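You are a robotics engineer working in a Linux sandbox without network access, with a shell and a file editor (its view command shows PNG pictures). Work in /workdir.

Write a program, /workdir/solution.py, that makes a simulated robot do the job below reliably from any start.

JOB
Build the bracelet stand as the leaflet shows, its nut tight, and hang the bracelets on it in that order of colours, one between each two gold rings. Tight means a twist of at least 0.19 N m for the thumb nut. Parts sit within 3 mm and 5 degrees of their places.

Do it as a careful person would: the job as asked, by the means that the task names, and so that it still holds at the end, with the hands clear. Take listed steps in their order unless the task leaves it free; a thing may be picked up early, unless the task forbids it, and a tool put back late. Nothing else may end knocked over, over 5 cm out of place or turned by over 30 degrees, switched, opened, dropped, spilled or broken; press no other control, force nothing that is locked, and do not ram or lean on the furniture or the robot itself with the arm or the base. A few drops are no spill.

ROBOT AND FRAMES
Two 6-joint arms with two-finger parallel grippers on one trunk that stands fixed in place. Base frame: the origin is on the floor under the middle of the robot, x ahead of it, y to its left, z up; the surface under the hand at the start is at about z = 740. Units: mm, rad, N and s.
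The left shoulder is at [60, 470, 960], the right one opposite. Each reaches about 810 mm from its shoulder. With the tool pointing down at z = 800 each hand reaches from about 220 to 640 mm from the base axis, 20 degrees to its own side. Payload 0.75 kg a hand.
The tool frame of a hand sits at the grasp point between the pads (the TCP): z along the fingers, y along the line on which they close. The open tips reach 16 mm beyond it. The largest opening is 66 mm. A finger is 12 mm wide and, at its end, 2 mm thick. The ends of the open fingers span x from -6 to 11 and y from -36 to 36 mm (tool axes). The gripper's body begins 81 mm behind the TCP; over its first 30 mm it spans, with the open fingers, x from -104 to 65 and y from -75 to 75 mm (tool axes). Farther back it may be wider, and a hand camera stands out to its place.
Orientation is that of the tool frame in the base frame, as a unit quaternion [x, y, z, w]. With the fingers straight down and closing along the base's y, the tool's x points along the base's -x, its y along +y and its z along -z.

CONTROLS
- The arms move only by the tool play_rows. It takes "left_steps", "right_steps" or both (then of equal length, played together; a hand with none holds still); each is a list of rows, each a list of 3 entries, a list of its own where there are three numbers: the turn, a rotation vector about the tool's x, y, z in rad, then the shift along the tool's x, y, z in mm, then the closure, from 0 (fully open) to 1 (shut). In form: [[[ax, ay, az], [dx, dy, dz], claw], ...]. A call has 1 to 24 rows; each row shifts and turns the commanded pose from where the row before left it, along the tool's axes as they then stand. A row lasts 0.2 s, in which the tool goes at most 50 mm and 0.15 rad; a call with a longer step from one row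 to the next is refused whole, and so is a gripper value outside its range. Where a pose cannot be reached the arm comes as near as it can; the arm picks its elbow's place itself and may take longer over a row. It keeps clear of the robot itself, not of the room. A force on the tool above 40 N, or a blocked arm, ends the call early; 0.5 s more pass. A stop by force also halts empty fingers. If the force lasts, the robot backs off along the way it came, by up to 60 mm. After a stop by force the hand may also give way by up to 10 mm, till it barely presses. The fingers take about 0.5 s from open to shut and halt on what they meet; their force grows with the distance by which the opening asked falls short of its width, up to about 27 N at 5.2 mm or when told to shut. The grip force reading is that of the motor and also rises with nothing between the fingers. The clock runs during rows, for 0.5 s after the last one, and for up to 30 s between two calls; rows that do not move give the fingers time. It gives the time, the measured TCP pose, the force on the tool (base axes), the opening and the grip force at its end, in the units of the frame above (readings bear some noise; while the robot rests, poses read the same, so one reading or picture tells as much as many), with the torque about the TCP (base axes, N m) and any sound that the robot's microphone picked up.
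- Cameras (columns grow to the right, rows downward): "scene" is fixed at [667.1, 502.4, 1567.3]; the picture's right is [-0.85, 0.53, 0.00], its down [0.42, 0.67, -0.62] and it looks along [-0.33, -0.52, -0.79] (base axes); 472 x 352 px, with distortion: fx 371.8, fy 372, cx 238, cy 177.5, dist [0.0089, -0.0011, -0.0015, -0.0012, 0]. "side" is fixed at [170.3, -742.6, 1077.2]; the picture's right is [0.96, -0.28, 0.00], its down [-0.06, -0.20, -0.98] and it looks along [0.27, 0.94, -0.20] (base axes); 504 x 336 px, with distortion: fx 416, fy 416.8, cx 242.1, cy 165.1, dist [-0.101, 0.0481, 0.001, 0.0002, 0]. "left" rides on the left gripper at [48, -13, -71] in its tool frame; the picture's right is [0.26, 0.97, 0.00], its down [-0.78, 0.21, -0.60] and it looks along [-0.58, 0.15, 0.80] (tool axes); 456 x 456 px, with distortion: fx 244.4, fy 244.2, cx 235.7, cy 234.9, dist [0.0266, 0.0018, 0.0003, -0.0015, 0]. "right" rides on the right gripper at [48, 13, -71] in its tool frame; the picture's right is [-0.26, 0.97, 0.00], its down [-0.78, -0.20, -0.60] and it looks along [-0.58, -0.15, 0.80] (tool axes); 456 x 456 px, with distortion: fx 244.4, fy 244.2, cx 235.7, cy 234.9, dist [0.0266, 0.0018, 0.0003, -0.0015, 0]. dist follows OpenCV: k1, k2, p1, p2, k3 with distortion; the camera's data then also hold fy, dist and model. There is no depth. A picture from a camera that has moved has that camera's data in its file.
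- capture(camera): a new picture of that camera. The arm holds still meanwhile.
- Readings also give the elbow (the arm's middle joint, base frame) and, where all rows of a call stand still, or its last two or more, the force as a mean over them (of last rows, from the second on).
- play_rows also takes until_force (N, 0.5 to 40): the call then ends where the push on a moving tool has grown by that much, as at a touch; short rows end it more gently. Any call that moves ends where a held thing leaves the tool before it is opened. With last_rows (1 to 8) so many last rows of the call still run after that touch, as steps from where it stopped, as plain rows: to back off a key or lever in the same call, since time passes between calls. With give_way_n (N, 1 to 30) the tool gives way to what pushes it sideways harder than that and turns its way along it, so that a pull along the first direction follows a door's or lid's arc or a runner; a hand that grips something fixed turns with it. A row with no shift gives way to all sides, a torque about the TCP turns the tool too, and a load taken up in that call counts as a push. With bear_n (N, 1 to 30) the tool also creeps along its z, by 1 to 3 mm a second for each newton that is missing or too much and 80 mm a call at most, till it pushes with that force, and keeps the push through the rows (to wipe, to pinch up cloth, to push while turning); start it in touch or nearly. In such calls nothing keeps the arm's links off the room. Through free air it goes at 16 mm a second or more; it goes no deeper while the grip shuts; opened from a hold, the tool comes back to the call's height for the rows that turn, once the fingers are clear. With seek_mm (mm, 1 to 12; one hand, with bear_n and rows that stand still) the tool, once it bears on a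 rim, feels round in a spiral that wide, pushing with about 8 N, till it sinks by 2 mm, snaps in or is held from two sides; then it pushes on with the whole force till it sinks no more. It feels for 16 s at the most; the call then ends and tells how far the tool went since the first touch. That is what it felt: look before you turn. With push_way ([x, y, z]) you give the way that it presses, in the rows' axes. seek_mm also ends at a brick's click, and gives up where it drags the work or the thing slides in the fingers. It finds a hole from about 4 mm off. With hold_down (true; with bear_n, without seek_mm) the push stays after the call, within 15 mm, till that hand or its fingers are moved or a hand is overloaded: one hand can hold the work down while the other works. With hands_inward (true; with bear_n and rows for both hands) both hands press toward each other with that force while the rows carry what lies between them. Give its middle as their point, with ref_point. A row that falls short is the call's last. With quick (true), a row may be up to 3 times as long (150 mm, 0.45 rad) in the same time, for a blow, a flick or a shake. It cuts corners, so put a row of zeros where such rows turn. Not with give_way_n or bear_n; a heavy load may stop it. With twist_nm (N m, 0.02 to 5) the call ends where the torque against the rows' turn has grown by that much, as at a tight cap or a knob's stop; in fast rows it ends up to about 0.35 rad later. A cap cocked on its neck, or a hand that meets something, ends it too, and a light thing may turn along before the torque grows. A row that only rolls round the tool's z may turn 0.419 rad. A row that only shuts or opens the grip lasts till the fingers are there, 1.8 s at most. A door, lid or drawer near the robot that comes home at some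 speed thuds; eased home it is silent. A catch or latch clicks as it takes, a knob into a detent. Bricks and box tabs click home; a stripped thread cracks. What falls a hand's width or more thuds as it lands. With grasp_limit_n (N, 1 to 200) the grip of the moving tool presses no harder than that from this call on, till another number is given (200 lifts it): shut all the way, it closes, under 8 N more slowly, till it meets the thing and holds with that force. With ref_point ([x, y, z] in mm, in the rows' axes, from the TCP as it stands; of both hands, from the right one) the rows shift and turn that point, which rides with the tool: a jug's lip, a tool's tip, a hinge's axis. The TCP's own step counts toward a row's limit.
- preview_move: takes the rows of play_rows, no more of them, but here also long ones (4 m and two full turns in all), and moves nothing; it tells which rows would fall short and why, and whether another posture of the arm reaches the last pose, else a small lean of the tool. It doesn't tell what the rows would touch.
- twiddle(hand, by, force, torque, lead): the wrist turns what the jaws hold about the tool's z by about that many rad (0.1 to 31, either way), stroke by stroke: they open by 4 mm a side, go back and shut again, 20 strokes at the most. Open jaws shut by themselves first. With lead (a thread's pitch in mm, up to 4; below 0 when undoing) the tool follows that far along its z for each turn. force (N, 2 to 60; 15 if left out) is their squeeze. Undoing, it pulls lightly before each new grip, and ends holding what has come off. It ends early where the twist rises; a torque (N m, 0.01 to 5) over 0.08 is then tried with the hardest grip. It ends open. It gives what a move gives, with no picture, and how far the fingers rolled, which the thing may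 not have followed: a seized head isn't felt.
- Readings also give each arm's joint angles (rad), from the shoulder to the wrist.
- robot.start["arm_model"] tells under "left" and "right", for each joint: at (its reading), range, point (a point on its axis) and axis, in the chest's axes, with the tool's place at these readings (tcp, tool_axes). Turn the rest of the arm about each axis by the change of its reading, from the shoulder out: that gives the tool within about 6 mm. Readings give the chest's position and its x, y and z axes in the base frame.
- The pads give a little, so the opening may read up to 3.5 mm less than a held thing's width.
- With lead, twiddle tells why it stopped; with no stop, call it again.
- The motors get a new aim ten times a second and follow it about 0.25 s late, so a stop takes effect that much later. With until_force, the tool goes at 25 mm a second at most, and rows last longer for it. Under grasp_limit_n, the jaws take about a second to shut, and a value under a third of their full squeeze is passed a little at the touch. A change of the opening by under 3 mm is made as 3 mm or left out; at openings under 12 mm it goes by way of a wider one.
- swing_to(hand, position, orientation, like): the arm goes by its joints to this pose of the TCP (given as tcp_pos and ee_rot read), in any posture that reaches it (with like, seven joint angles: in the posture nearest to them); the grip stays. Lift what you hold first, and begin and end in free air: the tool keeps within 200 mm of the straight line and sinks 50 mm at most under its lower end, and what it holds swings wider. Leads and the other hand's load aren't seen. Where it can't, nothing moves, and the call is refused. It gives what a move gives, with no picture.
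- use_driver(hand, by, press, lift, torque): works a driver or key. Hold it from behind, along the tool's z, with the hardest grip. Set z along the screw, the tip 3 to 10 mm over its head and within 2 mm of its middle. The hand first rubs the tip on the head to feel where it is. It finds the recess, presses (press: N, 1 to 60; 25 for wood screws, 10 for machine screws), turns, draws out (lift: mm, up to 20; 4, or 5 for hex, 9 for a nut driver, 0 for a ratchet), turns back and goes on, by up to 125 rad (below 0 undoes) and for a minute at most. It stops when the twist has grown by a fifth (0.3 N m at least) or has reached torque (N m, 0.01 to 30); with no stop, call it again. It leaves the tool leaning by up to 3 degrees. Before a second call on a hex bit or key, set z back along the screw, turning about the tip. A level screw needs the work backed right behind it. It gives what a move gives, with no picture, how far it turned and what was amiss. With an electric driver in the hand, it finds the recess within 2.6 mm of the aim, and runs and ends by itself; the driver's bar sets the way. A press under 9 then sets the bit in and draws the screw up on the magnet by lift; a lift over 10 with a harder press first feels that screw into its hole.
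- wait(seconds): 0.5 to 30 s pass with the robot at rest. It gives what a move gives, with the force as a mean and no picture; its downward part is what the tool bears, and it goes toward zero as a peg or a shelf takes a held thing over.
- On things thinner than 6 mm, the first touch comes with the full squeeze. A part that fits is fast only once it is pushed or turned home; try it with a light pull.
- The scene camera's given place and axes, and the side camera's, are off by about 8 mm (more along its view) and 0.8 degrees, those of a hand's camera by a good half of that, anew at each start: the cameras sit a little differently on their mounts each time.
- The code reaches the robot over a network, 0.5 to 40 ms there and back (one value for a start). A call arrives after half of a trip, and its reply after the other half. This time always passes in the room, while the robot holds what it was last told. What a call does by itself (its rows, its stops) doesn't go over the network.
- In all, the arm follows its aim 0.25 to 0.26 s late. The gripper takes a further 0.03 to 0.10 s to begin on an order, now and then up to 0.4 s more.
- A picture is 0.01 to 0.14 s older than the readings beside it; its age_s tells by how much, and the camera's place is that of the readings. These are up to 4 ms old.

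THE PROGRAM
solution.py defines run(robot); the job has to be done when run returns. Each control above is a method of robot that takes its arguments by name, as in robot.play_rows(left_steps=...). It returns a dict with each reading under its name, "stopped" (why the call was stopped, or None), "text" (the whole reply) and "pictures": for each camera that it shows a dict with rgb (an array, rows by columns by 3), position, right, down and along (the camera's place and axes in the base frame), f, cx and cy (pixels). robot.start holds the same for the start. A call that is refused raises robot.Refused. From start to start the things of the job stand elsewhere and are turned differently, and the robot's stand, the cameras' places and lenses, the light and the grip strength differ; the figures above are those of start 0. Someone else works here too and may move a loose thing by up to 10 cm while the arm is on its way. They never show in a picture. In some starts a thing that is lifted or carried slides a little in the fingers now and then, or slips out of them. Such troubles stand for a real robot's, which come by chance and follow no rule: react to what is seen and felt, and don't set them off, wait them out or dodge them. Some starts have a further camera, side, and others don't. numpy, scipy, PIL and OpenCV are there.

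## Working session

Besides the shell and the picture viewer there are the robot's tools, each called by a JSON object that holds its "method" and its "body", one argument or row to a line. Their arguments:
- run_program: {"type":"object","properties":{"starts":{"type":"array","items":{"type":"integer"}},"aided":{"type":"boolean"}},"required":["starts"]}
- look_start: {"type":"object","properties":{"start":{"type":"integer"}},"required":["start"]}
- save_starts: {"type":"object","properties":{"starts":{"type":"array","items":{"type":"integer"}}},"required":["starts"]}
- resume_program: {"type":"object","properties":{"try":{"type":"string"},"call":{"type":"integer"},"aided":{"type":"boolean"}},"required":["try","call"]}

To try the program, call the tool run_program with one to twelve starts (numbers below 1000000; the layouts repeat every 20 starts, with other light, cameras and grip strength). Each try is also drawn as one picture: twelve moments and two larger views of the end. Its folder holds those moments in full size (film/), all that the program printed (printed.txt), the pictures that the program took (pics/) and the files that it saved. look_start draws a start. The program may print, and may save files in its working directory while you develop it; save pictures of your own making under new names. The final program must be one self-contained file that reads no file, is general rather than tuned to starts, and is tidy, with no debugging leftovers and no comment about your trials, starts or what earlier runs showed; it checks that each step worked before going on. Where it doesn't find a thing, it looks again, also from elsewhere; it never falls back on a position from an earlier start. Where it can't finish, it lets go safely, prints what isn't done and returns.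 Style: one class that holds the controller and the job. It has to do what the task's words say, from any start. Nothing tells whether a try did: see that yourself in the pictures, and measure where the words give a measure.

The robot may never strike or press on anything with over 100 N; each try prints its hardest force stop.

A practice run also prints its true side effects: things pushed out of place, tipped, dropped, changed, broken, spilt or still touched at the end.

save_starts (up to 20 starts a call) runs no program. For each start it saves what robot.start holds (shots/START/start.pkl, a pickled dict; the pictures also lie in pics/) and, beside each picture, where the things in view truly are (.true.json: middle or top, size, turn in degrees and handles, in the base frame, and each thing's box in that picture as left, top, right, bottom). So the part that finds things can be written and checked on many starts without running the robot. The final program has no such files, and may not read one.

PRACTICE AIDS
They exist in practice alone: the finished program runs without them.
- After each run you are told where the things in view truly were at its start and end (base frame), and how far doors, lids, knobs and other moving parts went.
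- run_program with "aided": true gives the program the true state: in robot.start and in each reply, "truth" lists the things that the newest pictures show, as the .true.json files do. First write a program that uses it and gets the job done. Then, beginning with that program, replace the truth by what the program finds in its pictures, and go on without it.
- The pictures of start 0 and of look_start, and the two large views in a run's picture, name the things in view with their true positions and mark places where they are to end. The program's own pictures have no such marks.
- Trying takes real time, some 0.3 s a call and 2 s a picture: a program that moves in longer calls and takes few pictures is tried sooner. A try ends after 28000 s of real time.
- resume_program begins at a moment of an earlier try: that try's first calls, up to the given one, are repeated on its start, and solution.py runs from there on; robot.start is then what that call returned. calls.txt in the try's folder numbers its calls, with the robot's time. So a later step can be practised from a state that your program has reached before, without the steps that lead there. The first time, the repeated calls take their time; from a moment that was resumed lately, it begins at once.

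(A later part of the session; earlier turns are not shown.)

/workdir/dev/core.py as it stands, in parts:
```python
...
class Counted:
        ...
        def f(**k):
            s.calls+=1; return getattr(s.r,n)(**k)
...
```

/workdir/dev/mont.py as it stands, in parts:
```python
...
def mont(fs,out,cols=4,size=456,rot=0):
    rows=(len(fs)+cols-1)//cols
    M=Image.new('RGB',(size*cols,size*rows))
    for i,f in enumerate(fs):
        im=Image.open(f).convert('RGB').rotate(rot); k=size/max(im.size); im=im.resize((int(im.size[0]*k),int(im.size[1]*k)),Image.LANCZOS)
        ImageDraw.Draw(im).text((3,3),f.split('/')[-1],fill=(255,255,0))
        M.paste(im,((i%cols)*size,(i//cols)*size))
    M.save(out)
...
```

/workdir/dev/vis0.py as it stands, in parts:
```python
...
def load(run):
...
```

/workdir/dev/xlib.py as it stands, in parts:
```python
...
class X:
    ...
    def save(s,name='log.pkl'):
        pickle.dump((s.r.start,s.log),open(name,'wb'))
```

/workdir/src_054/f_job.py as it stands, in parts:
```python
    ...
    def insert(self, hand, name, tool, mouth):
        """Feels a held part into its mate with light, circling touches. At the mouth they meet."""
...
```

{"method": "run_program", "body": {
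  "starts": [60,63,64,65,67,68,70,71,72,74,76,77]
}}

```text
start 60: the program ran to its end; ended at 1295 s after 753 calls; force stops 0; side effects: none; picture: runs/054_start60/film.png
truly, at the start (base frame, mm): square post middle [538.0, -175.0, 846.0], turned -90.0 degrees; square sleeve middle [461.0, 324.0, 760.0], turned 131.0 degrees; velvet bar middle [330.0, 35.0, 780.0], turned -90.0 degrees; bead bracelet middle [427.0, 230.0, 792.0], turned -171.0 degrees; bead bracelet middle [427.0, -210.0, 792.0], turned -171.0 degrees; bead bracelet middle [427.0, -110.0, 792.0], turned -171.0 degrees; bead bracelet middle [427.0, 280.0, 792.0], turned -171.0 degrees; bead bracelet middle [427.0, 180.0, 792.0], turned -171.0 degrees; bead bracelet middle [427.0, -160.0, 792.0], turned -171.0 degrees; thumb nut middle [535.0, 260.0, 760.0], turned 90.0 degrees; bracelet board middle [435.0, 35.0, 761.0], turned -90.0 degrees; marble foot middle [495.0, 35.0, 765.0], turned -90.0 degrees; bracelet stand leaflet middle [714.0, -20.0, 873.0], turned -85.0 degrees
truly, at the end (base frame, mm): square post middle [495.0, 35.0, 850.0], turned -90.0 degrees; square sleeve middle [495.0, 35.0, 786.0], turned 179.0 degrees; velvet bar middle [495.0, 35.0, 913.0], turned -90.0 degrees; bead bracelet middle [495.0, 139.0, 905.0], turned 2.0 degrees; bead bracelet middle [494.0, 107.0, 905.0], turned 0.0 degrees; bead bracelet middle [495.0, 74.0, 905.0], turned -178.0 degrees; bead bracelet middle [496.0, -4.0, 905.0], turned -1.0 degrees; bead bracelet middle [496.0, -36.0, 905.0], turned -1.0 degrees; bead bracelet middle [496.0, -67.0, 905.0], turned -1.0 degrees; thumb nut middle [495.0, 35.0, 941.0], turned 118.0 degrees

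start 63: the program ran to its end; ended at 1182 s after 644 calls; force stops 0; side effects: none; picture: runs/054_start63/film.png
truly, at the start (base frame, mm): square post middle [538.0, -175.0, 846.0], turned -90.0 degrees; square sleeve middle [521.0, 312.0, 760.0], turned 178.0 degrees; velvet bar middle [330.0, 35.0, 780.0], turned -90.0 degrees; bead bracelet middle [427.0, 230.0, 792.0], turned -172.0 degrees; bead bracelet middle [427.0, -210.0, 792.0], turned -172.0 degrees; bead bracelet middle [427.0, -110.0, 792.0], turned -172.0 degrees; bead bracelet middle [427.0, 280.0, 792.0], turned -172.0 degrees; bead bracelet middle [427.0, 180.0, 792.0], turned -172.0 degrees; bead bracelet middle [427.0, -160.0, 792.0], turned -172.0 degrees; thumb nut middle [535.0, 260.0, 760.0], turned 90.0 degrees; bracelet board middle [435.0, 35.0, 761.0], turned -90.0 degrees; marble foot middle [495.0, 35.0, 765.0], turned -90.0 degrees; bracelet stand leaflet middle [712.0, -49.0, 873.0], turned -84.0 degrees
truly, at the end (base frame, mm): square post middle [495.0, 35.0, 850.0], turned -91.0 degrees; square sleeve middle [495.0, 35.0, 786.0], turned -91.0 degrees; velvet bar middle [495.0, 35.0, 913.0], turned -91.0 degrees; bead bracelet middle [497.0, 138.0, 905.0], turned -1.0 degrees; bead bracelet middle [496.0, 106.0, 905.0], turned -176.0 degrees; bead bracelet middle [495.0, 74.0, 905.0], turned -176.0 degrees; bead bracelet middle [494.0, -4.0, 905.0], turned -178.0 degrees; bead bracelet middle [494.0, -37.0, 905.0], turned 0.0 degrees; bead bracelet middle [493.0, -68.0, 905.0], turned -2.0 degrees; thumb nut middle [495.0, 35.0, 941.0], turned 119.0 degrees; oil vial middle [445.0, -645.0, 774.0], turned -90.0 degrees

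start 64: the program ran to its end; ended at 1202 s after 690 calls; force stops 0; side effects: none; picture: runs/054_start64/film.png
truly, at the start (base frame, mm): square post middle [538.0, -175.0, 846.0], turned -90.0 degrees; square sleeve middle [600.0, 329.0, 748.0], turned -50.0 degrees; velvet bar middle [330.0, 35.0, 780.0], turned -90.0 degrees; bead bracelet middle [427.0, 230.0, 792.0], turned -178.0 degrees; bead bracelet middle [427.0, -210.0, 792.0], turned -178.0 degrees; bead bracelet middle [427.0, -110.0, 792.0], turned -178.0 degrees; bead bracelet middle [427.0, 280.0, 792.0], turned -178.0 degrees; bead bracelet middle [427.0, 180.0, 792.0], turned -178.0 degrees; bead bracelet middle [427.0, -160.0, 792.0], turned -178.0 degrees; thumb nut middle [527.0, 241.0, 760.0], turned -166.0 degrees; bracelet board middle [435.0, 35.0, 761.0], turned -90.0 degrees; marble foot middle [495.0, 35.0, 765.0], turned -90.0 degrees; bracelet stand leaflet middle [733.0, 9.0, 873.0], turned -101.0 degrees
truly, at the end (base frame, mm): square post middle [495.0, 35.0, 850.0], turned -90.0 degrees; square sleeve middle [495.0, 35.0, 786.0], turned -91.0 degrees; velvet bar middle [495.0, 36.0, 913.0], turned -90.0 degrees; bead bracelet middle [496.0, 140.0, 905.0], turned 0.0 degrees; bead bracelet middle [495.0, 107.0, 905.0], turned -180.0 degrees; bead bracelet middle [495.0, 75.0, 905.0], turned 0.0 degrees; bead bracelet middle [495.0, -4.0, 905.0], turned -2.0 degrees; bead bracelet middle [495.0, -36.0, 905.0], turned -1.0 degrees; bead bracelet middle [494.0, -68.0, 905.0], turned -1.0 degrees; thumb nut middle [495.0, 35.0, 941.0], turned -117.0 degrees; oil vial middle [445.0, -645.0, 774.0], turned -90.0 degrees

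start 65: the program ran to its end; ended at 1739 s after 904 calls; force stops 0; side effects: none; picture: runs/054_start65/film.png
truly, at the start (base frame, mm): square post middle [638.0, -175.0, 846.0], turned -90.0 degrees; square sleeve middle [564.0, 356.0, 748.0], turned 64.0 degrees; velvet bar middle [430.0, 35.0, 780.0], turned -90.0 degrees; bead bracelet middle [527.0, 230.0, 792.0], turned -178.0 degrees; bead bracelet middle [527.0, -210.0, 792.0], turned -178.0 degrees; bead bracelet middle [527.0, -110.0, 792.0], turned -178.0 degrees; bead bracelet middle [527.0, 280.0, 792.0], turned -178.0 degrees; bead bracelet middle [527.0, 180.0, 792.0], turned -178.0 degrees; bead bracelet middle [527.0, -160.0, 792.0], turned -178.0 degrees; thumb nut middle [635.0, 260.0, 760.0], turned 90.0 degrees; bracelet board middle [535.0, 35.0, 761.0], turned -90.0 degrees; marble foot middle [595.0, 35.0, 765.0], turned -90.0 degrees
truly, at the end (base frame, mm): square post middle [595.0, 35.0, 850.0], turned -90.0 degrees; square sleeve middle [595.0, 35.0, 786.0], turned 89.0 degrees; velvet bar middle [595.0, 35.0, 913.0], turned -90.0 degrees; bead bracelet middle [596.0, 139.0, 905.0], turned 0.0 degrees; bead bracelet middle [596.0, 105.0, 905.0], turned -180.0 degrees; bead bracelet middle [595.0, 75.0, 905.0], turned -179.0 degrees; bead bracelet middle [595.0, -4.0, 905.0], turned 180.0 degrees; bead bracelet middle [594.0, -36.0, 905.0], turned 179.0 degrees; bead bracelet middle [595.0, -69.0, 905.0], turned -2.0 degrees; thumb nut middle [595.0, 35.0, 941.0], turned 147.0 degrees

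start 67: the program ran to its end; ended at 1439 s after 801 calls; force stops 0; side effects: none; picture: runs/054_start67/film.png
truly, at the start (base frame, mm): square post middle [588.0, -125.0, 846.0], turned -90.0 degrees; square sleeve middle [634.0, 311.0, 756.0], turned -90.0 degrees; velvet bar middle [380.0, 85.0, 780.0], turned -90.0 degrees; bead bracelet middle [477.0, 280.0, 792.0], turned -173.0 degrees; bead bracelet middle [477.0, -160.0, 792.0], turned -173.0 degrees; bead bracelet middle [477.0, -60.0, 792.0], turned -173.0 degrees; bead bracelet middle [477.0, 330.0, 792.0], turned -173.0 degrees; bead bracelet middle [477.0, 230.0, 792.0], turned -173.0 degrees; bead bracelet middle [477.0, -110.0, 792.0], turned -173.0 degrees; thumb nut middle [578.0, 330.0, 760.0], turned 36.0 degrees; bracelet board middle [485.0, 85.0, 761.0], turned -90.0 degrees; marble foot middle [545.0, 85.0, 765.0], turned -90.0 degrees
truly, at the end (base frame, mm): square post middle [545.0, 85.0, 850.0], turned -90.0 degrees; square sleeve middle [545.0, 85.0, 786.0], turned -91.0 degrees; velvet bar middle [545.0, 85.0, 913.0], turned -90.0 degrees; bead bracelet middle [546.0, 188.0, 905.0], turned 1.0 degrees; bead bracelet middle [545.0, 156.0, 905.0], turned -179.0 degrees; bead bracelet middle [546.0, 123.0, 905.0], turned 1.0 degrees; bead bracelet middle [546.0, 46.0, 905.0], turned 180.0 degrees; bead bracelet middle [545.0, 14.0, 905.0], turned -180.0 degrees; bead bracelet middle [545.0, -20.0, 905.0], turned -2.0 degrees; thumb nut middle [545.0, 85.0, 941.0], turned 70.0 degrees; oil vial middle [495.0, -595.0, 774.0], turned -90.0 degrees; bracelet board middle [485.0, 85.0, 761.0], turned -90.0 degrees

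start 68: the program ran to its end; ended at 1258 s after 724 calls; force stops 0; side effects: none; picture: runs/054_start68/film.png
truly, at the start (base frame, mm): square post middle [538.0, -175.0, 846.0], turned -90.0 degrees; square sleeve middle [576.0, 343.0, 754.0], turned 151.0 degrees; velvet bar middle [330.0, 35.0, 780.0], turned -90.0 degrees; bead bracelet middle [427.0, 230.0, 792.0], turned -174.0 degrees; bead bracelet middle [427.0, -210.0, 792.0], turned -174.0 degrees; bead bracelet middle [427.0, -110.0, 792.0], turned -174.0 degrees; bead bracelet middle [427.0, 280.0, 792.0], turned -174.0 degrees; bead bracelet middle [427.0, 180.0, 792.0], turned -174.0 degrees; bead bracelet middle [427.0, -160.0, 792.0], turned -174.0 degrees; thumb nut middle [535.0, 260.0, 760.0], turned 90.0 degrees; bracelet board middle [435.0, 35.0, 761.0], turned -90.0 degrees; marble foot middle [495.0, 35.0, 765.0], turned -90.0 degrees
truly, at the end (base frame, mm): square post middle [495.0, 35.0, 850.0], turned -90.0 degrees; square sleeve middle [495.0, 35.0, 786.0], turned 89.0 degrees; velvet bar middle [495.0, 35.0, 913.0], turned -90.0 degrees; bead bracelet middle [495.0, 140.0, 905.0], turned 1.0 degrees; bead bracelet middle [495.0, 108.0, 905.0], turned -179.0 degrees; bead bracelet middle [495.0, 75.0, 905.0], turned -180.0 degrees; bead bracelet middle [494.0, -4.0, 905.0], turned 179.0 degrees; bead bracelet middle [494.0, -37.0, 905.0], turned 179.0 degrees; bead bracelet middle [494.0, -68.0, 905.0], turned -1.0 degrees; thumb nut middle [495.0, 35.0, 941.0], turned 132.0 degrees

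start 70: the program ran to its end; ended at 1599 s after 831 calls; force stops 0; side effects: none; picture: runs/054_start70/film.png
truly, at the start (base frame, mm): square post middle [538.0, -175.0, 846.0], turned -90.0 degrees; square sleeve middle [523.0, -130.0, 760.0], turned -167.0 degrees; velvet bar middle [330.0, 35.0, 780.0], turned -90.0 degrees; bead bracelet middle [427.0, 230.0, 792.0], turned -90.0 degrees; bead bracelet middle [427.0, -210.0, 792.0], turned -91.0 degrees; bead bracelet middle [427.0, -110.0, 792.0], turned -91.0 degrees; bead bracelet middle [427.0, 280.0, 792.0], turned -90.0 degrees; bead bracelet middle [427.0, 180.0, 792.0], turned -90.0 degrees; bead bracelet middle [427.0, -160.0, 792.0], turned -91.0 degrees; thumb nut middle [543.0, 244.0, 760.0], turned 48.0 degrees; bracelet board middle [435.0, 35.0, 761.0], turned -90.0 degrees; marble foot middle [495.0, 35.0, 765.0], turned -90.0 degrees
truly, at the end (base frame, mm): square post middle [495.0, 35.0, 850.0], turned -91.0 degrees; square sleeve middle [495.0, 35.0, 786.0], turned -1.0 degrees; velvet bar middle [495.0, 35.0, 913.0], turned -89.0 degrees; bead bracelet middle [493.0, 140.0, 905.0], turned 1.0 degrees; bead bracelet middle [494.0, 108.0, 905.0], turned -178.0 degrees; bead bracelet middle [494.0, 74.0, 905.0], turned 0.0 degrees; bead bracelet middle [495.0, -3.0, 905.0], turned 179.0 degrees; bead bracelet middle [496.0, -36.0, 905.0], turned 179.0 degrees; bead bracelet middle [496.0, -68.0, 905.0], turned 0.0 degrees; thumb nut middle [495.0, 35.0, 941.0], turned 85.0 degrees; oil vial middle [445.0, -645.0, 774.0], turned -90.0 degrees

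start 71: the program ran to its end; ended at 1319 s after 772 calls; force stops 0; side effects: none; picture: runs/054_start71/film.png
truly, at the start (base frame, mm): square post middle [538.0, -175.0, 846.0], turned -90.0 degrees; square sleeve middle [427.0, 324.0, 760.0], turned -13.0 degrees; velvet bar middle [330.0, 35.0, 780.0], turned -90.0 degrees; bead bracelet middle [427.0, 230.0, 792.0], turned -171.0 degrees; bead bracelet middle [427.0, -210.0, 792.0], turned -171.0 degrees; bead bracelet middle [427.0, -110.0, 792.0], turned -171.0 degrees; bead bracelet middle [427.0, 280.0, 792.0], turned -171.0 degrees; bead bracelet middle [427.0, 180.0, 792.0], turned -171.0 degrees; bead bracelet middle [427.0, -160.0, 792.0], turned -171.0 degrees; thumb nut middle [546.0, 260.0, 760.0], turned -81.0 degrees; bracelet board middle [435.0, 35.0, 761.0], turned -90.0 degrees; marble foot middle [495.0, 35.0, 765.0], turned -90.0 degrees; bracelet stand leaflet middle [732.0, 117.0, 873.0], turned -84.0 degrees
truly, at the end (base frame, mm): square post middle [494.0, 36.0, 850.0], turned -91.0 degrees; square sleeve middle [494.0, 35.0, 786.0], turned 89.0 degrees; velvet bar middle [495.0, 36.0, 913.0], turned -91.0 degrees; bead bracelet middle [496.0, 140.0, 905.0], turned -1.0 degrees; bead bracelet middle [496.0, 108.0, 905.0], turned 178.0 degrees; bead bracelet middle [495.0, 75.0, 905.0], turned 177.0 degrees; bead bracelet middle [494.0, -3.0, 905.0], turned 177.0 degrees; bead bracelet middle [493.0, -34.0, 905.0], turned 0.0 degrees; bead bracelet middle [493.0, -69.0, 905.0], turned -1.0 degrees; thumb nut middle [494.0, 36.0, 941.0], turned -56.0 degrees

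start 72: the program ran to its end; ended at 1243 s after 720 calls; force stops 0; side effects: none; picture: runs/054_start72/film.png
truly, at the start (base frame, mm): square post middle [538.0, -175.0, 846.0], turned -90.0 degrees; square sleeve middle [304.0, 223.0, 760.0], turned -95.0 degrees; velvet bar middle [330.0, 35.0, 780.0], turned -90.0 degrees; bead bracelet middle [427.0, 230.0, 792.0], turned -171.0 degrees; bead bracelet middle [427.0, -210.0, 792.0], turned -171.0 degrees; bead bracelet middle [427.0, -110.0, 792.0], turned -171.0 degrees; bead bracelet middle [427.0, 280.0, 792.0], turned -171.0 degrees; bead bracelet middle [427.0, 180.0, 792.0], turned -171.0 degrees; bead bracelet middle [427.0, -160.0, 792.0], turned -171.0 degrees; thumb nut middle [520.0, 263.0, 760.0], turned 146.0 degrees; bracelet board middle [435.0, 35.0, 761.0], turned -90.0 degrees; marble foot middle [495.0, 35.0, 765.0], turned -90.0 degrees; bracelet stand leaflet middle [731.0, 85.0, 873.0], turned -98.0 degrees
truly, at the end (base frame, mm): square post middle [495.0, 35.0, 850.0], turned -90.0 degrees; square sleeve middle [495.0, 35.0, 786.0], turned -1.0 degrees; velvet bar middle [495.0, 35.0, 913.0], turned -91.0 degrees; bead bracelet middle [496.0, 138.0, 905.0], turned 0.0 degrees; bead bracelet middle [496.0, 106.0, 905.0], turned -1.0 degrees; bead bracelet middle [495.0, 74.0, 905.0], turned -1.0 degrees; bead bracelet middle [495.0, -4.0, 905.0], turned 179.0 degrees; bead bracelet middle [494.0, -37.0, 905.0], turned -3.0 degrees; bead bracelet middle [494.0, -68.0, 905.0], turned -1.0 degrees; thumb nut middle [495.0, 35.0, 941.0], turned -150.0 degrees

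start 74: the program ran to its end; ended at 1480 s after 829 calls; force stops 0; side effects: none; picture: runs/054_start74/film.png
truly, at the start (base frame, mm): square post middle [538.0, -175.0, 846.0], turned -90.0 degrees; square sleeve middle [583.0, 50.0, 757.0], turned -139.0 degrees; velvet bar middle [330.0, 35.0, 780.0], turned -90.0 degrees; bead bracelet middle [427.0, 230.0, 792.0], turned -177.0 degrees; bead bracelet middle [427.0, -210.0, 792.0], turned -177.0 degrees; bead bracelet middle [427.0, -110.0, 792.0], turned -177.0 degrees; bead bracelet middle [427.0, 280.0, 792.0], turned -177.0 degrees; bead bracelet middle [427.0, 180.0, 792.0], turned -177.0 degrees; bead bracelet middle [427.0, -160.0, 792.0], turned -177.0 degrees; thumb nut middle [535.0, 260.0, 760.0], turned 90.0 degrees; bracelet board middle [435.0, 35.0, 761.0], turned -90.0 degrees; marble foot middle [495.0, 35.0, 765.0], turned -90.0 degrees
truly, at the end (base frame, mm): square post middle [495.0, 35.0, 850.0], turned -91.0 degrees; square sleeve middle [495.0, 35.0, 786.0], turned -91.0 degrees; velvet bar middle [495.0, 35.0, 913.0], turned -89.0 degrees; bead bracelet middle [493.0, 138.0, 905.0], turned 2.0 degrees; bead bracelet middle [494.0, 107.0, 905.0], turned 2.0 degrees; bead bracelet middle [495.0, 76.0, 905.0], turned 1.0 degrees; bead bracelet middle [496.0, -3.0, 905.0], turned 180.0 degrees; bead bracelet middle [497.0, -37.0, 905.0], turned -180.0 degrees; bead bracelet middle [497.0, -67.0, 905.0], turned -1.0 degrees; thumb nut middle [495.0, 35.0, 941.0], turned 157.0 degrees; oil vial middle [445.0, -645.0, 774.0], turned -90.0 degrees; bracelet board middle [435.0, 35.0, 761.0], turned -90.0 degrees

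start 76: the program ran to its end; ended at 1509 s after 806 calls; force stops 0; side effects: none; picture: runs/054_start76/film.png
truly, at the start (base frame, mm): square post middle [638.0, -175.0, 846.0], turned -90.0 degrees; square sleeve middle [371.0, 32.0, 748.0], turned 61.0 degrees; velvet bar middle [430.0, 35.0, 780.0], turned -90.0 degrees; bead bracelet middle [527.0, 230.0, 792.0], turned -178.0 degrees; bead bracelet middle [527.0, -210.0, 792.0], turned -178.0 degrees; bead bracelet middle [527.0, -110.0, 792.0], turned -178.0 degrees; bead bracelet middle [527.0, 280.0, 792.0], turned -178.0 degrees; bead bracelet middle [527.0, 180.0, 792.0], turned -178.0 degrees; bead bracelet middle [527.0, -160.0, 792.0], turned -178.0 degrees; thumb nut middle [635.0, 260.0, 760.0], turned 90.0 degrees; bracelet board middle [535.0, 35.0, 761.0], turned -90.0 degrees; marble foot middle [595.0, 35.0, 765.0], turned -90.0 degrees
truly, at the end (base frame, mm): square post middle [595.0, 35.0, 850.0], turned -90.0 degrees; square sleeve middle [595.0, 35.0, 786.0], turned 89.0 degrees; velvet bar middle [595.0, 35.0, 913.0], turned -90.0 degrees; bead bracelet middle [595.0, 139.0, 905.0], turned 0.0 degrees; bead bracelet middle [595.0, 106.0, 905.0], turned -180.0 degrees; bead bracelet middle [595.0, 74.0, 905.0], turned -180.0 degrees; bead bracelet middle [595.0, -4.0, 905.0], turned 179.0 degrees; bead bracelet middle [595.0, -36.0, 905.0], turned 178.0 degrees; bead bracelet middle [594.0, -69.0, 905.0], turned -2.0 degrees; thumb nut middle [595.0, 35.0, 941.0], turned 149.0 degrees

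start 77: the program ran to its end; ended at 1450 s after 812 calls; force stops 0; side effects: none; picture: runs/054_start77/film.png
truly, at the start (base frame, mm): square post middle [538.0, -175.0, 846.0], turned -90.0 degrees; square sleeve middle [477.0, 345.0, 748.0], turned 176.0 degrees; velvet bar middle [330.0, 35.0, 780.0], turned -90.0 degrees; bead bracelet middle [427.0, 230.0, 792.0], turned -177.0 degrees; bead bracelet middle [427.0, -210.0, 792.0], turned -177.0 degrees; bead bracelet middle [427.0, -110.0, 792.0], turned -177.0 degrees; bead bracelet middle [427.0, 280.0, 792.0], turned -177.0 degrees; bead bracelet middle [427.0, 180.0, 792.0], turned -177.0 degrees; bead bracelet middle [427.0, -160.0, 792.0], turned -177.0 degrees; thumb nut middle [554.0, 276.0, 760.0], turned 72.0 degrees; bracelet board middle [435.0, 35.0, 761.0], turned -90.0 degrees; marble foot middle [495.0, 35.0, 765.0], turned -90.0 degrees
truly, at the end (base frame, mm): square post middle [495.0, 35.0, 850.0], turned -91.0 degrees; square sleeve middle [494.0, 35.0, 786.0], turned -91.0 degrees; velvet bar middle [494.0, 35.0, 913.0], turned -90.0 degrees; bead bracelet middle [495.0, 138.0, 905.0], turned 0.0 degrees; bead bracelet middle [495.0, 106.0, 905.0], turned 3.0 degrees; bead bracelet middle [495.0, 74.0, 905.0], turned -1.0 degrees; bead bracelet middle [495.0, -4.0, 905.0], turned -178.0 degrees; bead bracelet middle [495.0, -36.0, 905.0], turned 1.0 degrees; bead bracelet middle [494.0, -69.0, 905.0], turned -1.0 degrees; thumb nut middle [495.0, 35.0, 941.0], turned 93.0 degrees; oil vial middle [445.0, -645.0, 774.0], turned -90.0 degrees
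```

```bash
cd /workdir && for d in runs/054_*; do echo "$d: $(cat $d/printed.txt | head -5 | tr '\n' '|')"; done; du -sh runs; ls runs/054_start65; head -20 runs/054_start65/calls.txt; grep -c . runs/054_start65/calls.txt
```

```text
runs/054_start60: 
runs/054_start63: 
runs/054_start64: 
runs/054_start65: 
runs/054_start67: 
runs/054_start68: 
runs/054_start70: 
runs/054_start71: 
runs/054_start72: 
runs/054_start74: 
runs/054_start76: 
runs/054_start77: 
1.5G	runs
calls.txt
film
film.png
pics
printed.txt
solution.py
1 0.2 s capture
2 7.5 s play_rows
3 9.2 s play_rows
4 9.2 s capture
5 14.8 s play_rows
6 14.8 s capture
7 20.7 s play_rows
8 21.6 s play_rows
9 21.6 s capture
10 28.4 s play_rows
11 30.3 s play_rows
12 30.3 s capture
13 32.8 s play_rows
14 32.8 s capture
15 35.3 s play_rows
16 35.3 s capture
17 39.8 s play_rows
18 39.8 s capture
19 44.7 s play_rows
20 44.7 s capture
904
```

View /workdir/runs/054_start65/film.png

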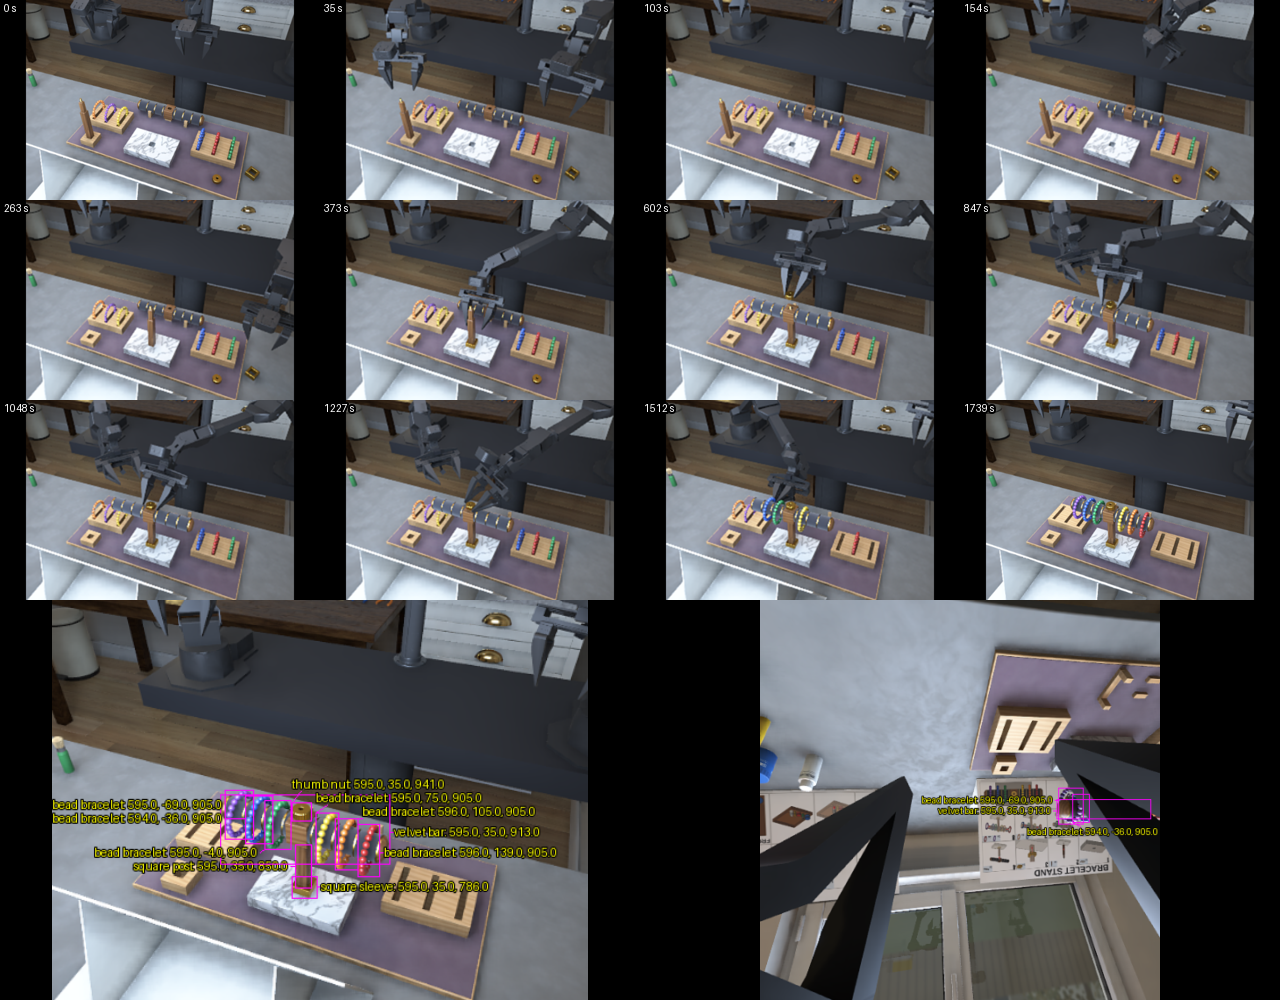

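View /workdir/runs/054_start70/film.png

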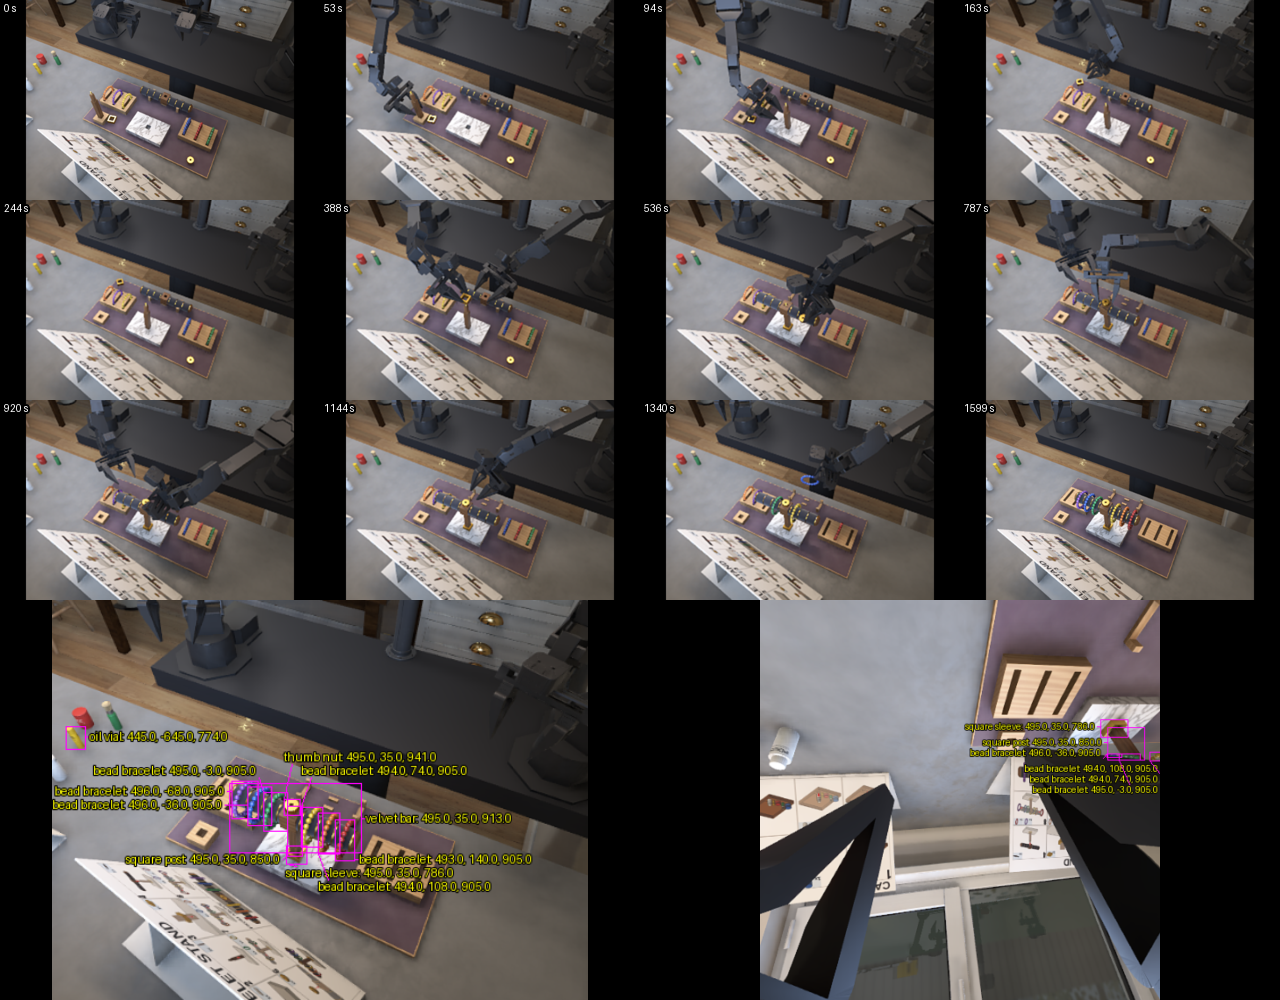

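```bash
cd /workdir && ls runs/054_start70/pics | head -8; ls runs/054_start70/pics | wc -l; cat runs/054_start70/pics/$(ls runs/054_start70/pics | grep json | sed -n 20p); echo; cat dev/debug.py | head -80; cat dev/b.sh; cat dev/lg.sh
```

```text
000_left.json
000_left.png
000_right.json
000_right.png
000_scene.json
000_scene.png
000_side.json
000_side.png
672
{"position": [370.6, 90.3, 875.8], "right": [0.1852, 0.9737, -0.1327], "down": [0.1964, 0.0957, 0.9759], "along": [0.9629, -0.2068, -0.1735], "f": 244.4, "cx": 235.7, "cy": 234.9, "fy": 244.2, "dist": [0.0266, 0.0018, 0.0003, -0.0015, 0], "model": "radial", "age_s": 0.036}

# ---- development only
import zlib, pickle, time, traceback, os
T0=time.time()
np.set_printoptions(linewidth=200,suppress=True,precision=1)
def overlay(b,picture,fits):
    im=picture['rgb'].copy(); im=cv2.resize(im,None,fx=2,fy=2,interpolation=cv2.INTER_CUBIC); y=14
    for name,fit in fits:
        if name!='fingers' and name in b.shapes:
            at=b.relative(name,picture['camera'])[0]
            P=b.visible_contour(picture,name,at)[0]
            for u in project(picture,apply(at,P))*2+.5: cv2.circle(im,(int(round(u[0])),int(round(u[1]))),1,(0,255,0) if fit and fit.share>.42 else (255,0,0),-1)
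        if fit: cv2.putText(im,'%s %.2f n%d s%.0f'%(name,fit.share,fit.count,getattr(fit,'surprise',0)),(4,y),0,.55,(255,255,0),1); y+=18
    return im
class Enough(BaseException): pass
class Counted:
    def __init__(s,robot): s.r=robot; s.start=robot.start; s.calls=0; s.Refused=robot.Refused
    def __getattr__(s,n):
        def f(**k):
            s.calls+=1; return getattr(s.r,n)(**k)
        return f
def resume(robot,path):
    st=pickle.load(open(os.path.dirname(path)+'/start.pkl','rb')); d=pickle.loads(zlib.decompress(open(path,'rb').read())); b=object.__new__(Debug); b.__dict__.update(d)
    b.shapes={n:SHAPES[n] for n in d['names']}; b.fits=[]; b.pic=None; b.moves=[]; b.t0=time.process_time()
    b.robot=Counted(robot); b.robot.start=st; b.robot.calls=d['calls']
    print('resumed at',d['calls'],b.reading['clock'],robot.start.get('clock')); return b
class Debug(StandBuilder):
    loud=False; cap=2200; real=6000
    def mark(s,name):
        s.flush(); s.calls=s.robot.calls; s.say('MARK',name,'call',s.calls); open(name+'.mark','wb').write(zlib.compress(s.state()))
        if not os.path.exists('start.pkl'): pickle.dump(s.robot.start,open('start.pkl','wb'))
    def __init__(s,robot):
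        if hasattr(robot,'Refused'): robot=Counted(robot)
        s.n=0; s.fits=[]; s.pic=None; s.truth={}; s.moves=[]; s.t0=time.process_time(); s.keep=True
        super().__init__(robot)
        for o in robot.start.get('truth',[]): s.truth[o['name']]=o
    def say(s,*a):
        s.note(*a)
        if s.loud or a[0] in ('LOST','TROUBLE'): print('[%6.1f]'%s.reading['clock'],*a)
    def note(s,*a): print('[%6.1f]'%s.reading['clock'],*a,file=open('log.txt','a'))
    def note_fit(s,picture,name,fit): s.fits.append((name,fit))
    def state(s): return pickle.dumps({k:v for k,v in s.__dict__.items() if k not in('robot','fits','pic','moves','shapes','reading','picture')}|{'troubles':[],'names':list(s.shapes),'reading':{k:v for k,v in s.reading.items() if k!='pictures'}})
    def flush(s):
        if s.pic is not None:
            cv2.imwrite('o%03d.jpg'%s.n,overlay(s,s.pic,s.fits)[...,::-1],[cv2.IMWRITE_JPEG_QUALITY,60])
            s.note('  pic',s.n,s.pic['camera'][:5],' '.join('%s:%.2f/%d/%.0f,%.0f'%(n,f.share,f.count,getattr(f,'surprise',0),getattr(f,'surprise2',0)) for n,f in s.fits if f))
        s.pic=None; s.fits=[]
    def capture(s,camera):
        if s.reading['clock']>s.cap or time.time()-T0>s.real: raise Enough('cap')
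        s.flush(); r=s.robot.capture(camera=camera); s.n+=1
        s.pic=dict(r['pictures'][camera],camera=camera+' camera'); s.truths=r.get('truth') or []
        for o in s.truths: s.truth[o['name']]=o
        if s.keep: pickle.dump((dict(s.pic,rgb=cv2.imencode('.jpg',s.pic['rgb'],[cv2.IMWRITE_JPEG_QUALITY,97,cv2.IMWRITE_JPEG_SAMPLING_FACTOR,cv2.IMWRITE_JPEG_SAMPLING_FACTOR_444])[1]),zlib.compress(s.state(),1),s.truths),open('p%03d.pkl'%s.n,'wb'))
        return s.pic
    def look(s,hand,*a,**k):
        r=super().look(hand,*a,**k); s.flush(); return r
    def play(s,hand,rows,**o):
        s.flush()
        try: super().play(hand,rows,**o)
        finally:
            t=s.reading['text']
            for line in t.split('\n'):
                if not line.startswith(('left_','right_','clock','chest','stops so far','left joints allow','right joints allow')): s.say('  TEXT',line)
    def follow(s,hand,path,**o):
        g=path[-1]-s.joint_error(hand,path[-1]); super().follow(hand,path,**o); q=s.read_joints(hand); e=q-g; d=chain(hand,q)[0][:3,3]-chain(hand,q-e)[0][:3,3]
        s.moves.append((hand,q,e,o)); s.note('  move',hand[0],len(path),s.where(hand)[:3,3].round(),'e',(e*1000).round(),d,'F',s.reading[hand+'_force']); return e
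    def P(s,n,base): return np.round(between(np.eye(4),s.relative(n,base)[0])/[1,1,1,DEG,DEG,DEG],2).tolist()
    def skew(s,n):
        a=s.relative(n,'bar')[0][:3,1]; a=a*np.sign(a[1]); return [round(float(-a[0]/DEG),1),round(float(a[2]/DEG),1)]
    def T(s,n=None):
        T=s.reading.get('truth') or getattr(s,'truths',[])
        if not T: return ''
        if n:
            o=min((o for o in T if o['name']=='bead bracelet'),key=lambda o:norm(o['centre']-s.where(n)[:3,3]),default={}); return 'true',o.get('centre'),o.get('yaw'),o.get('tilt'),s.truth.get('velvet bar',{}).get('yaw')
        return 'true',[s.truth.get(n,{}).get('yaw') for n in('thumb nut','velvet bar','square post','marble foot')]
    def cheat(s):
        B=np.array(s.truth['bracelet board']['centre']); s.add('board',pose((B[0],B[1],752)),spread((3,3,1),(.1,.1,.5)),None,SHAPES['board'])
        for n,p in ON_BOARD.items(): s.add(n,pose(p),spread((1,1,.2),(.3,.3,1)),'board',SHAPES[n])
        for n,t in (('sleeve','square sleeve'),('nut','thumb nut')):
            o=s.truth[t]; s.add(n,inverse(s.where('board'))@pose(o['centre'],turn(0,0,o['yaw']*DEG)),spread((2,2,.5),(1,1,3)),'board',SHAPES[n])
#!/bin/sh
# b.sh experiment.py : builds solution.py from the sources, the debug class and an experiment
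cd /workdir
cat src/a_*.py src/b_*.py src/c_*.py $(ls src/[d-y]_*.py 2>/dev/null) dev/debug.py > dev/core.py
[ -n "$1" ] && cat dev/core.py dev/$1 > solution.py
exit 0
#!/bin/sh
grep -v -e '  move' -e '  pic' /workdir/runs/$1/log.txt | cut -c1-${2:-150}
```

```bash
cd /workdir && awk '$2>120 && $2<400' runs/054_start70/calls.txt | tr '\n' ';' | cut -c1-2500; echo; ls runs/054_start70/pics | grep png | sed -n 1,80p | tr '\n' ' '; ls runs/054_start70/film; cat dev/mont.py
```

```text
64 120.3 s play_rows;65 120.4 s capture;66 124.0 s play_rows;67 124.1 s capture;68 133.7 s play_rows;69 134.9 s play_rows;70 134.9 s capture;71 137.6 s play_rows;72 137.6 s capture;73 139.7 s play_rows;74 141.0 s play_rows;75 143.8 s play_rows;76 143.8 s capture;77 145.2 s play_rows;78 150.9 s play_rows;79 152.7 s play_rows;80 152.7 s capture;81 157.5 s play_rows;82 163.2 s play_rows;83 164.1 s play_rows;84 164.2 s capture;85 166.8 s play_rows;86 166.9 s capture;87 169.9 s play_rows;88 169.9 s capture;89 171.4 s play_rows;90 171.4 s capture;91 174.0 s play_rows;92 175.2 s play_rows;93 176.5 s play_rows;94 179.3 s play_rows;95 185.0 s play_rows;96 187.1 s play_rows;97 189.1 s play_rows;98 192.3 s play_rows;99 192.4 s capture;100 196.6 s play_rows;101 196.7 s capture;102 202.6 s play_rows;103 205.5 s play_rows;104 205.6 s capture;105 211.5 s play_rows;106 213.0 s play_rows;107 228.6 s play_rows;108 228.6 s capture;109 232.3 s play_rows;110 232.3 s capture;111 237.8 s play_rows;112 237.8 s capture;113 243.6 s play_rows;114 251.7 s play_rows;115 251.8 s capture;116 256.3 s play_rows;117 262.0 s play_rows;118 263.0 s play_rows;119 263.0 s capture;120 265.5 s play_rows;121 265.5 s capture;122 268.7 s play_rows;123 268.8 s capture;124 270.2 s play_rows;125 270.2 s capture;126 273.0 s play_rows;127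 274.1 s play_rows;128 275.5 s play_rows;129 278.2 s play_rows;130 283.9 s play_rows;131 286.1 s play_rows;132 287.6 s play_rows;133 291.0 s play_rows;134 291.0 s capture;135 295.2 s play_rows;136 295.2 s capture;137 301.1 s play_rows;138 304.0 s play_rows;139 304.1 s capture;140 309.9 s play_rows;141 311.4 s play_rows;142 325.4 s play_rows;143 325.5 s capture;144 329.2 s play_rows;145 329.3 s capture;146 334.8 s play_rows;147 334.8 s capture;148 340.6 s play_rows;149 349.1 s play_rows;150 354.9 s play_rows;151 357.3 s play_rows;152 357.3 s capture;153 359.8 s play_rows;154 359.8 s capture;155 362.9 s play_rows;156 362.9 s capture;157 364.4 s play_rows;158 364.4 s capture;159 368.1 s play_rows;160 368.1 s capture;161 374.3 s play_rows;162 379.7 s play_rows;163 380.8 s play_rows;164 380.9 s capture;165 386.7 s play_rows;166 387.9 s play_rows;167 387.9 s capture;168 388.1 s capture;169 390.2 s play_rows;170 390.2 s capture;171 390.4 s capture;172 393.1 s play_rows;173 393.2 s capture;174 393.3 s capture;175 396.1 s play_rows;176 396.1 s capture;177 396.3 s capture;178 398.0 s play_rows;179 398.1 s capture;180 398.2 s capture;

000_left.png 000_right.png 000_scene.png 000_side.png 001_scene.png 005_left.png 008_right.png 010_left.png 013_right.png 015_left.png 018_right.png 025_right.png 027_right.png 030_right.png 032_right.png 035_right.png 037_right.png 041_left.png 042_right.png 044_left.png 045_right.png 048_left.png 049_right.png 051_left.png 053_right.png 055_left.png 056_right.png 058_left.png 059_right.png 062_left.png 063_right.png 070_right.png 074_right.png 077_right.png 079_right.png 081_right.png 084_right.png 088_right.png 090_right.png 095_right.png 100_right.png 105_right.png 107_right.png 109_right.png 111_right.png 122_right.png 125_right.png 128_right.png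 134_right.png 136_right.png 138_right.png 142_right.png 147_right.png 149_right.png 151_right.png 153_right.png 163_right.png 166_right.png 169_right.png 174_right.png 177_right.png 179_right.png 185_right.png 187_right.png 189_right.png 191_right.png 194_right.png 198_right.png 202_left.png 203_right.png 205_left.png 206_right.png 208_left.png 209_right.png 211_left.png 212_right.png 214_left.png 215_right.png 217_left.png 218_right.png 00_0s.png
01_53s.png
02_94s.png
03_163s.png
04_244s.png
05_388s.png
06_536s.png
07_787s.png
08_920s.png
09_1144s.png
10_1340s.png
11_1599s.png
import sys,glob
from PIL import Image, ImageDraw
def mont(fs,out,cols=4,size=456,rot=0):
    rows=(len(fs)+cols-1)//cols
    M=Image.new('RGB',(size*cols,size*rows))
    for i,f in enumerate(fs):
        im=Image.open(f).convert('RGB').rotate(rot); k=size/max(im.size); im=im.resize((int(im.size[0]*k),int(im.size[1]*k)),Image.LANCZOS)
        ImageDraw.Draw(im).text((3,3),f.split('/')[-1],fill=(255,255,0))
        M.paste(im,((i%cols)*size,(i//cols)*size))
    M.save(out)
if __name__=='__main__':
    fs=[f for f in sorted(glob.glob(sys.argv[1])) if '000_' not in f]
    a,b=int(sys.argv[2]),int(sys.argv[3])
    mont(fs[a:b],'/workdir/v/a.png',int(sys.argv[4]) if len(sys.argv)>4 else 4,int(sys.argv[5]) if len(sys.argv)>5 else 456)
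```

```bash
cd /workdir && python - <<'E'
import sys,glob
sys.path.insert(0,'dev')
from mont import mont
fs=[f for f in sorted(glob.glob('runs/054_start70/pics/*.png')) if 70<=int(f.split('/')[-1].split('_')[0])<=198]
fs.sort(key=lambda f:int(f.split('/')[-1].split('_')[0]))
print(len(fs))
mont(fs,'v/a.png',8,200,180)
E
```

```text
37
```

View /workdir/v/a.png

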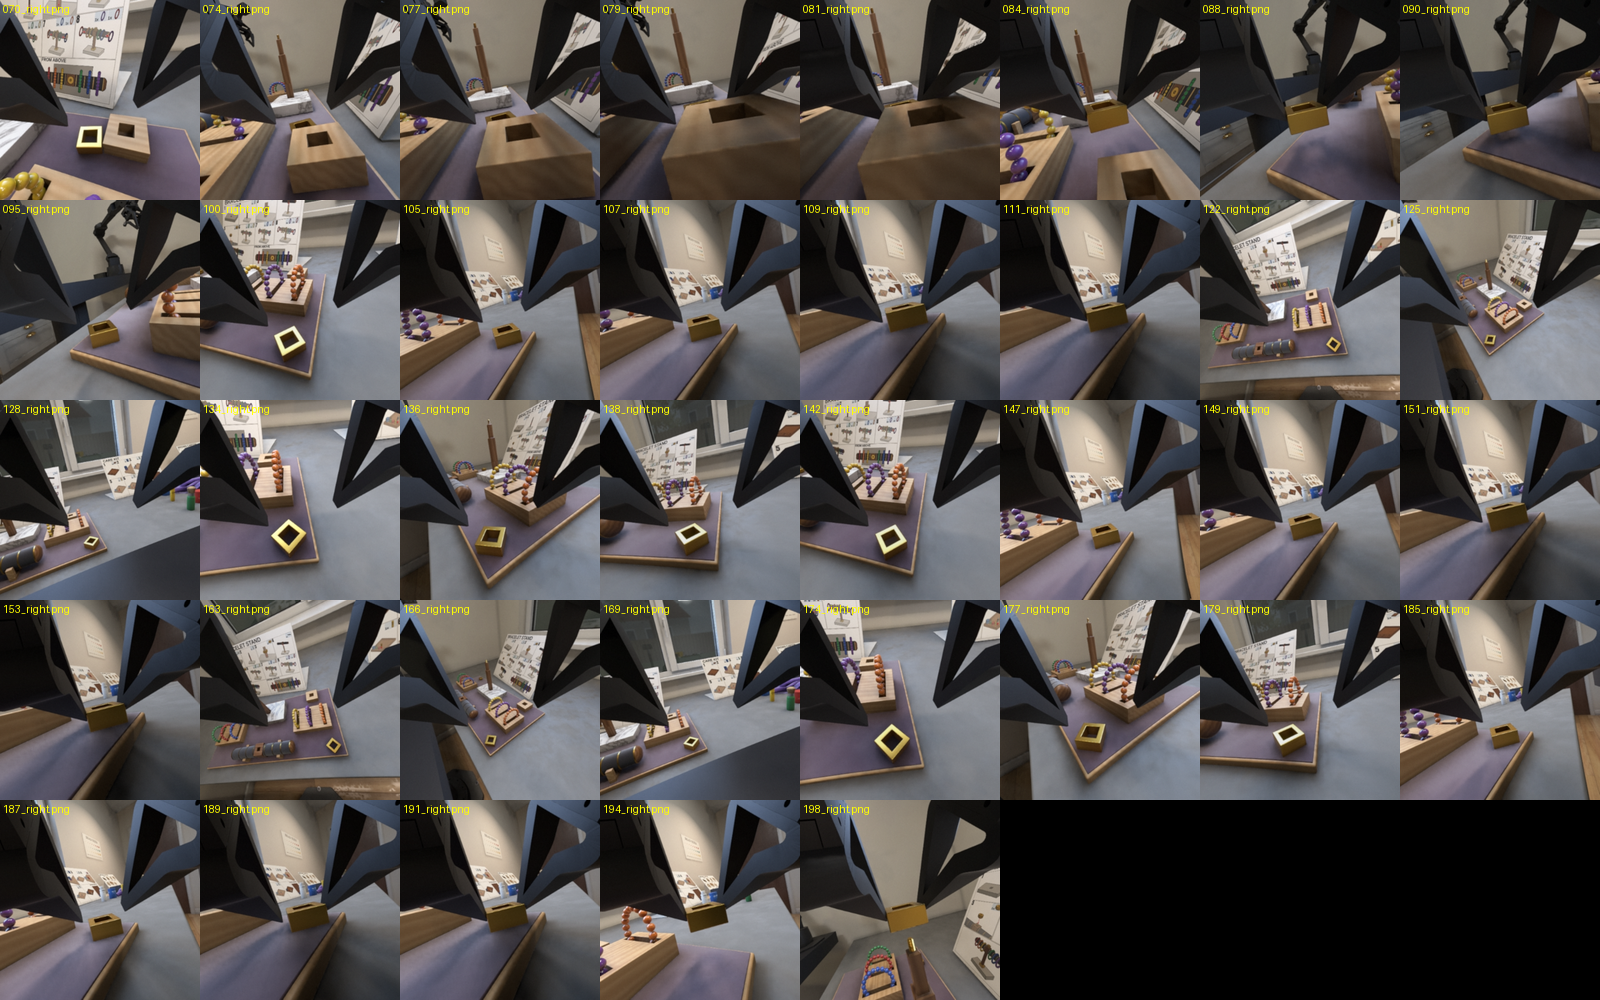

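```bash
cd /workdir && python - <<'E'
from PIL import Image, ImageDraw
fs=['107','109','111','151','153','189','191','194','084']
M=Image.new('RGB',(1500,900))
for i,f in enumerate(fs):
    im=Image.open(f'runs/054_start70/pics/{f}_right.png').convert('RGB').rotate(180).crop((140,210,340,330)).resize((500,300),Image.LANCZOS)
    im=im.point(lambda v:int(255*(v/255)**0.55))
    ImageDraw.Draw(im).text((3,3),f,fill=(255,255,0)); M.paste(im,((i%3)*500,(i//3)*300))
M.save('v/a.png')
E
for f in 107 109 111 151 153 189 191 194; do python -c "
import json;j=json.load(open('runs/054_start70/pics/${f}_right.json'));print($f,j['position'],j['along'],j['right'])" 2>/dev/null || python -c "
import json;j=json.load(open('runs/054_start70/pics/${f}_right.json'));print(j['position'],j['along'])"; done
```

```text
107 [263.9, -139.1, 799.7] [0.5371, -0.8435, 0.001] [0.8283, 0.5277, 0.1882]
109 [279.1, -153.7, 783.1] [0.5366, -0.8439, 0.0012] [0.8285, 0.5271, 0.1891]
111 [279.3, -153.8, 783.1] [0.5363, -0.8441, 0.0015] [0.8284, 0.5267, 0.1904]
151 [278.6, -152.1, 783.4] [0.5385, -0.8427, -0.0022] [0.8267, 0.5278, 0.1949]
153 [278.3, -152.8, 783.2] [0.5382, -0.8428, -0.0006] [0.8264, 0.5276, 0.1968]
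189 [281.7, -149.6, 784.3] [0.514, -0.8578, -0.0094] [0.8432, 0.5033, 0.1891]
191 [281.8, -149.8, 784.1] [0.513, -0.8584, -0.0094] [0.8433, 0.5019, 0.1923]
194 [281.2, -150.9, 828.3] [0.5118, -0.859, -0.0126] [0.8436, 0.4996, 0.1968]
```

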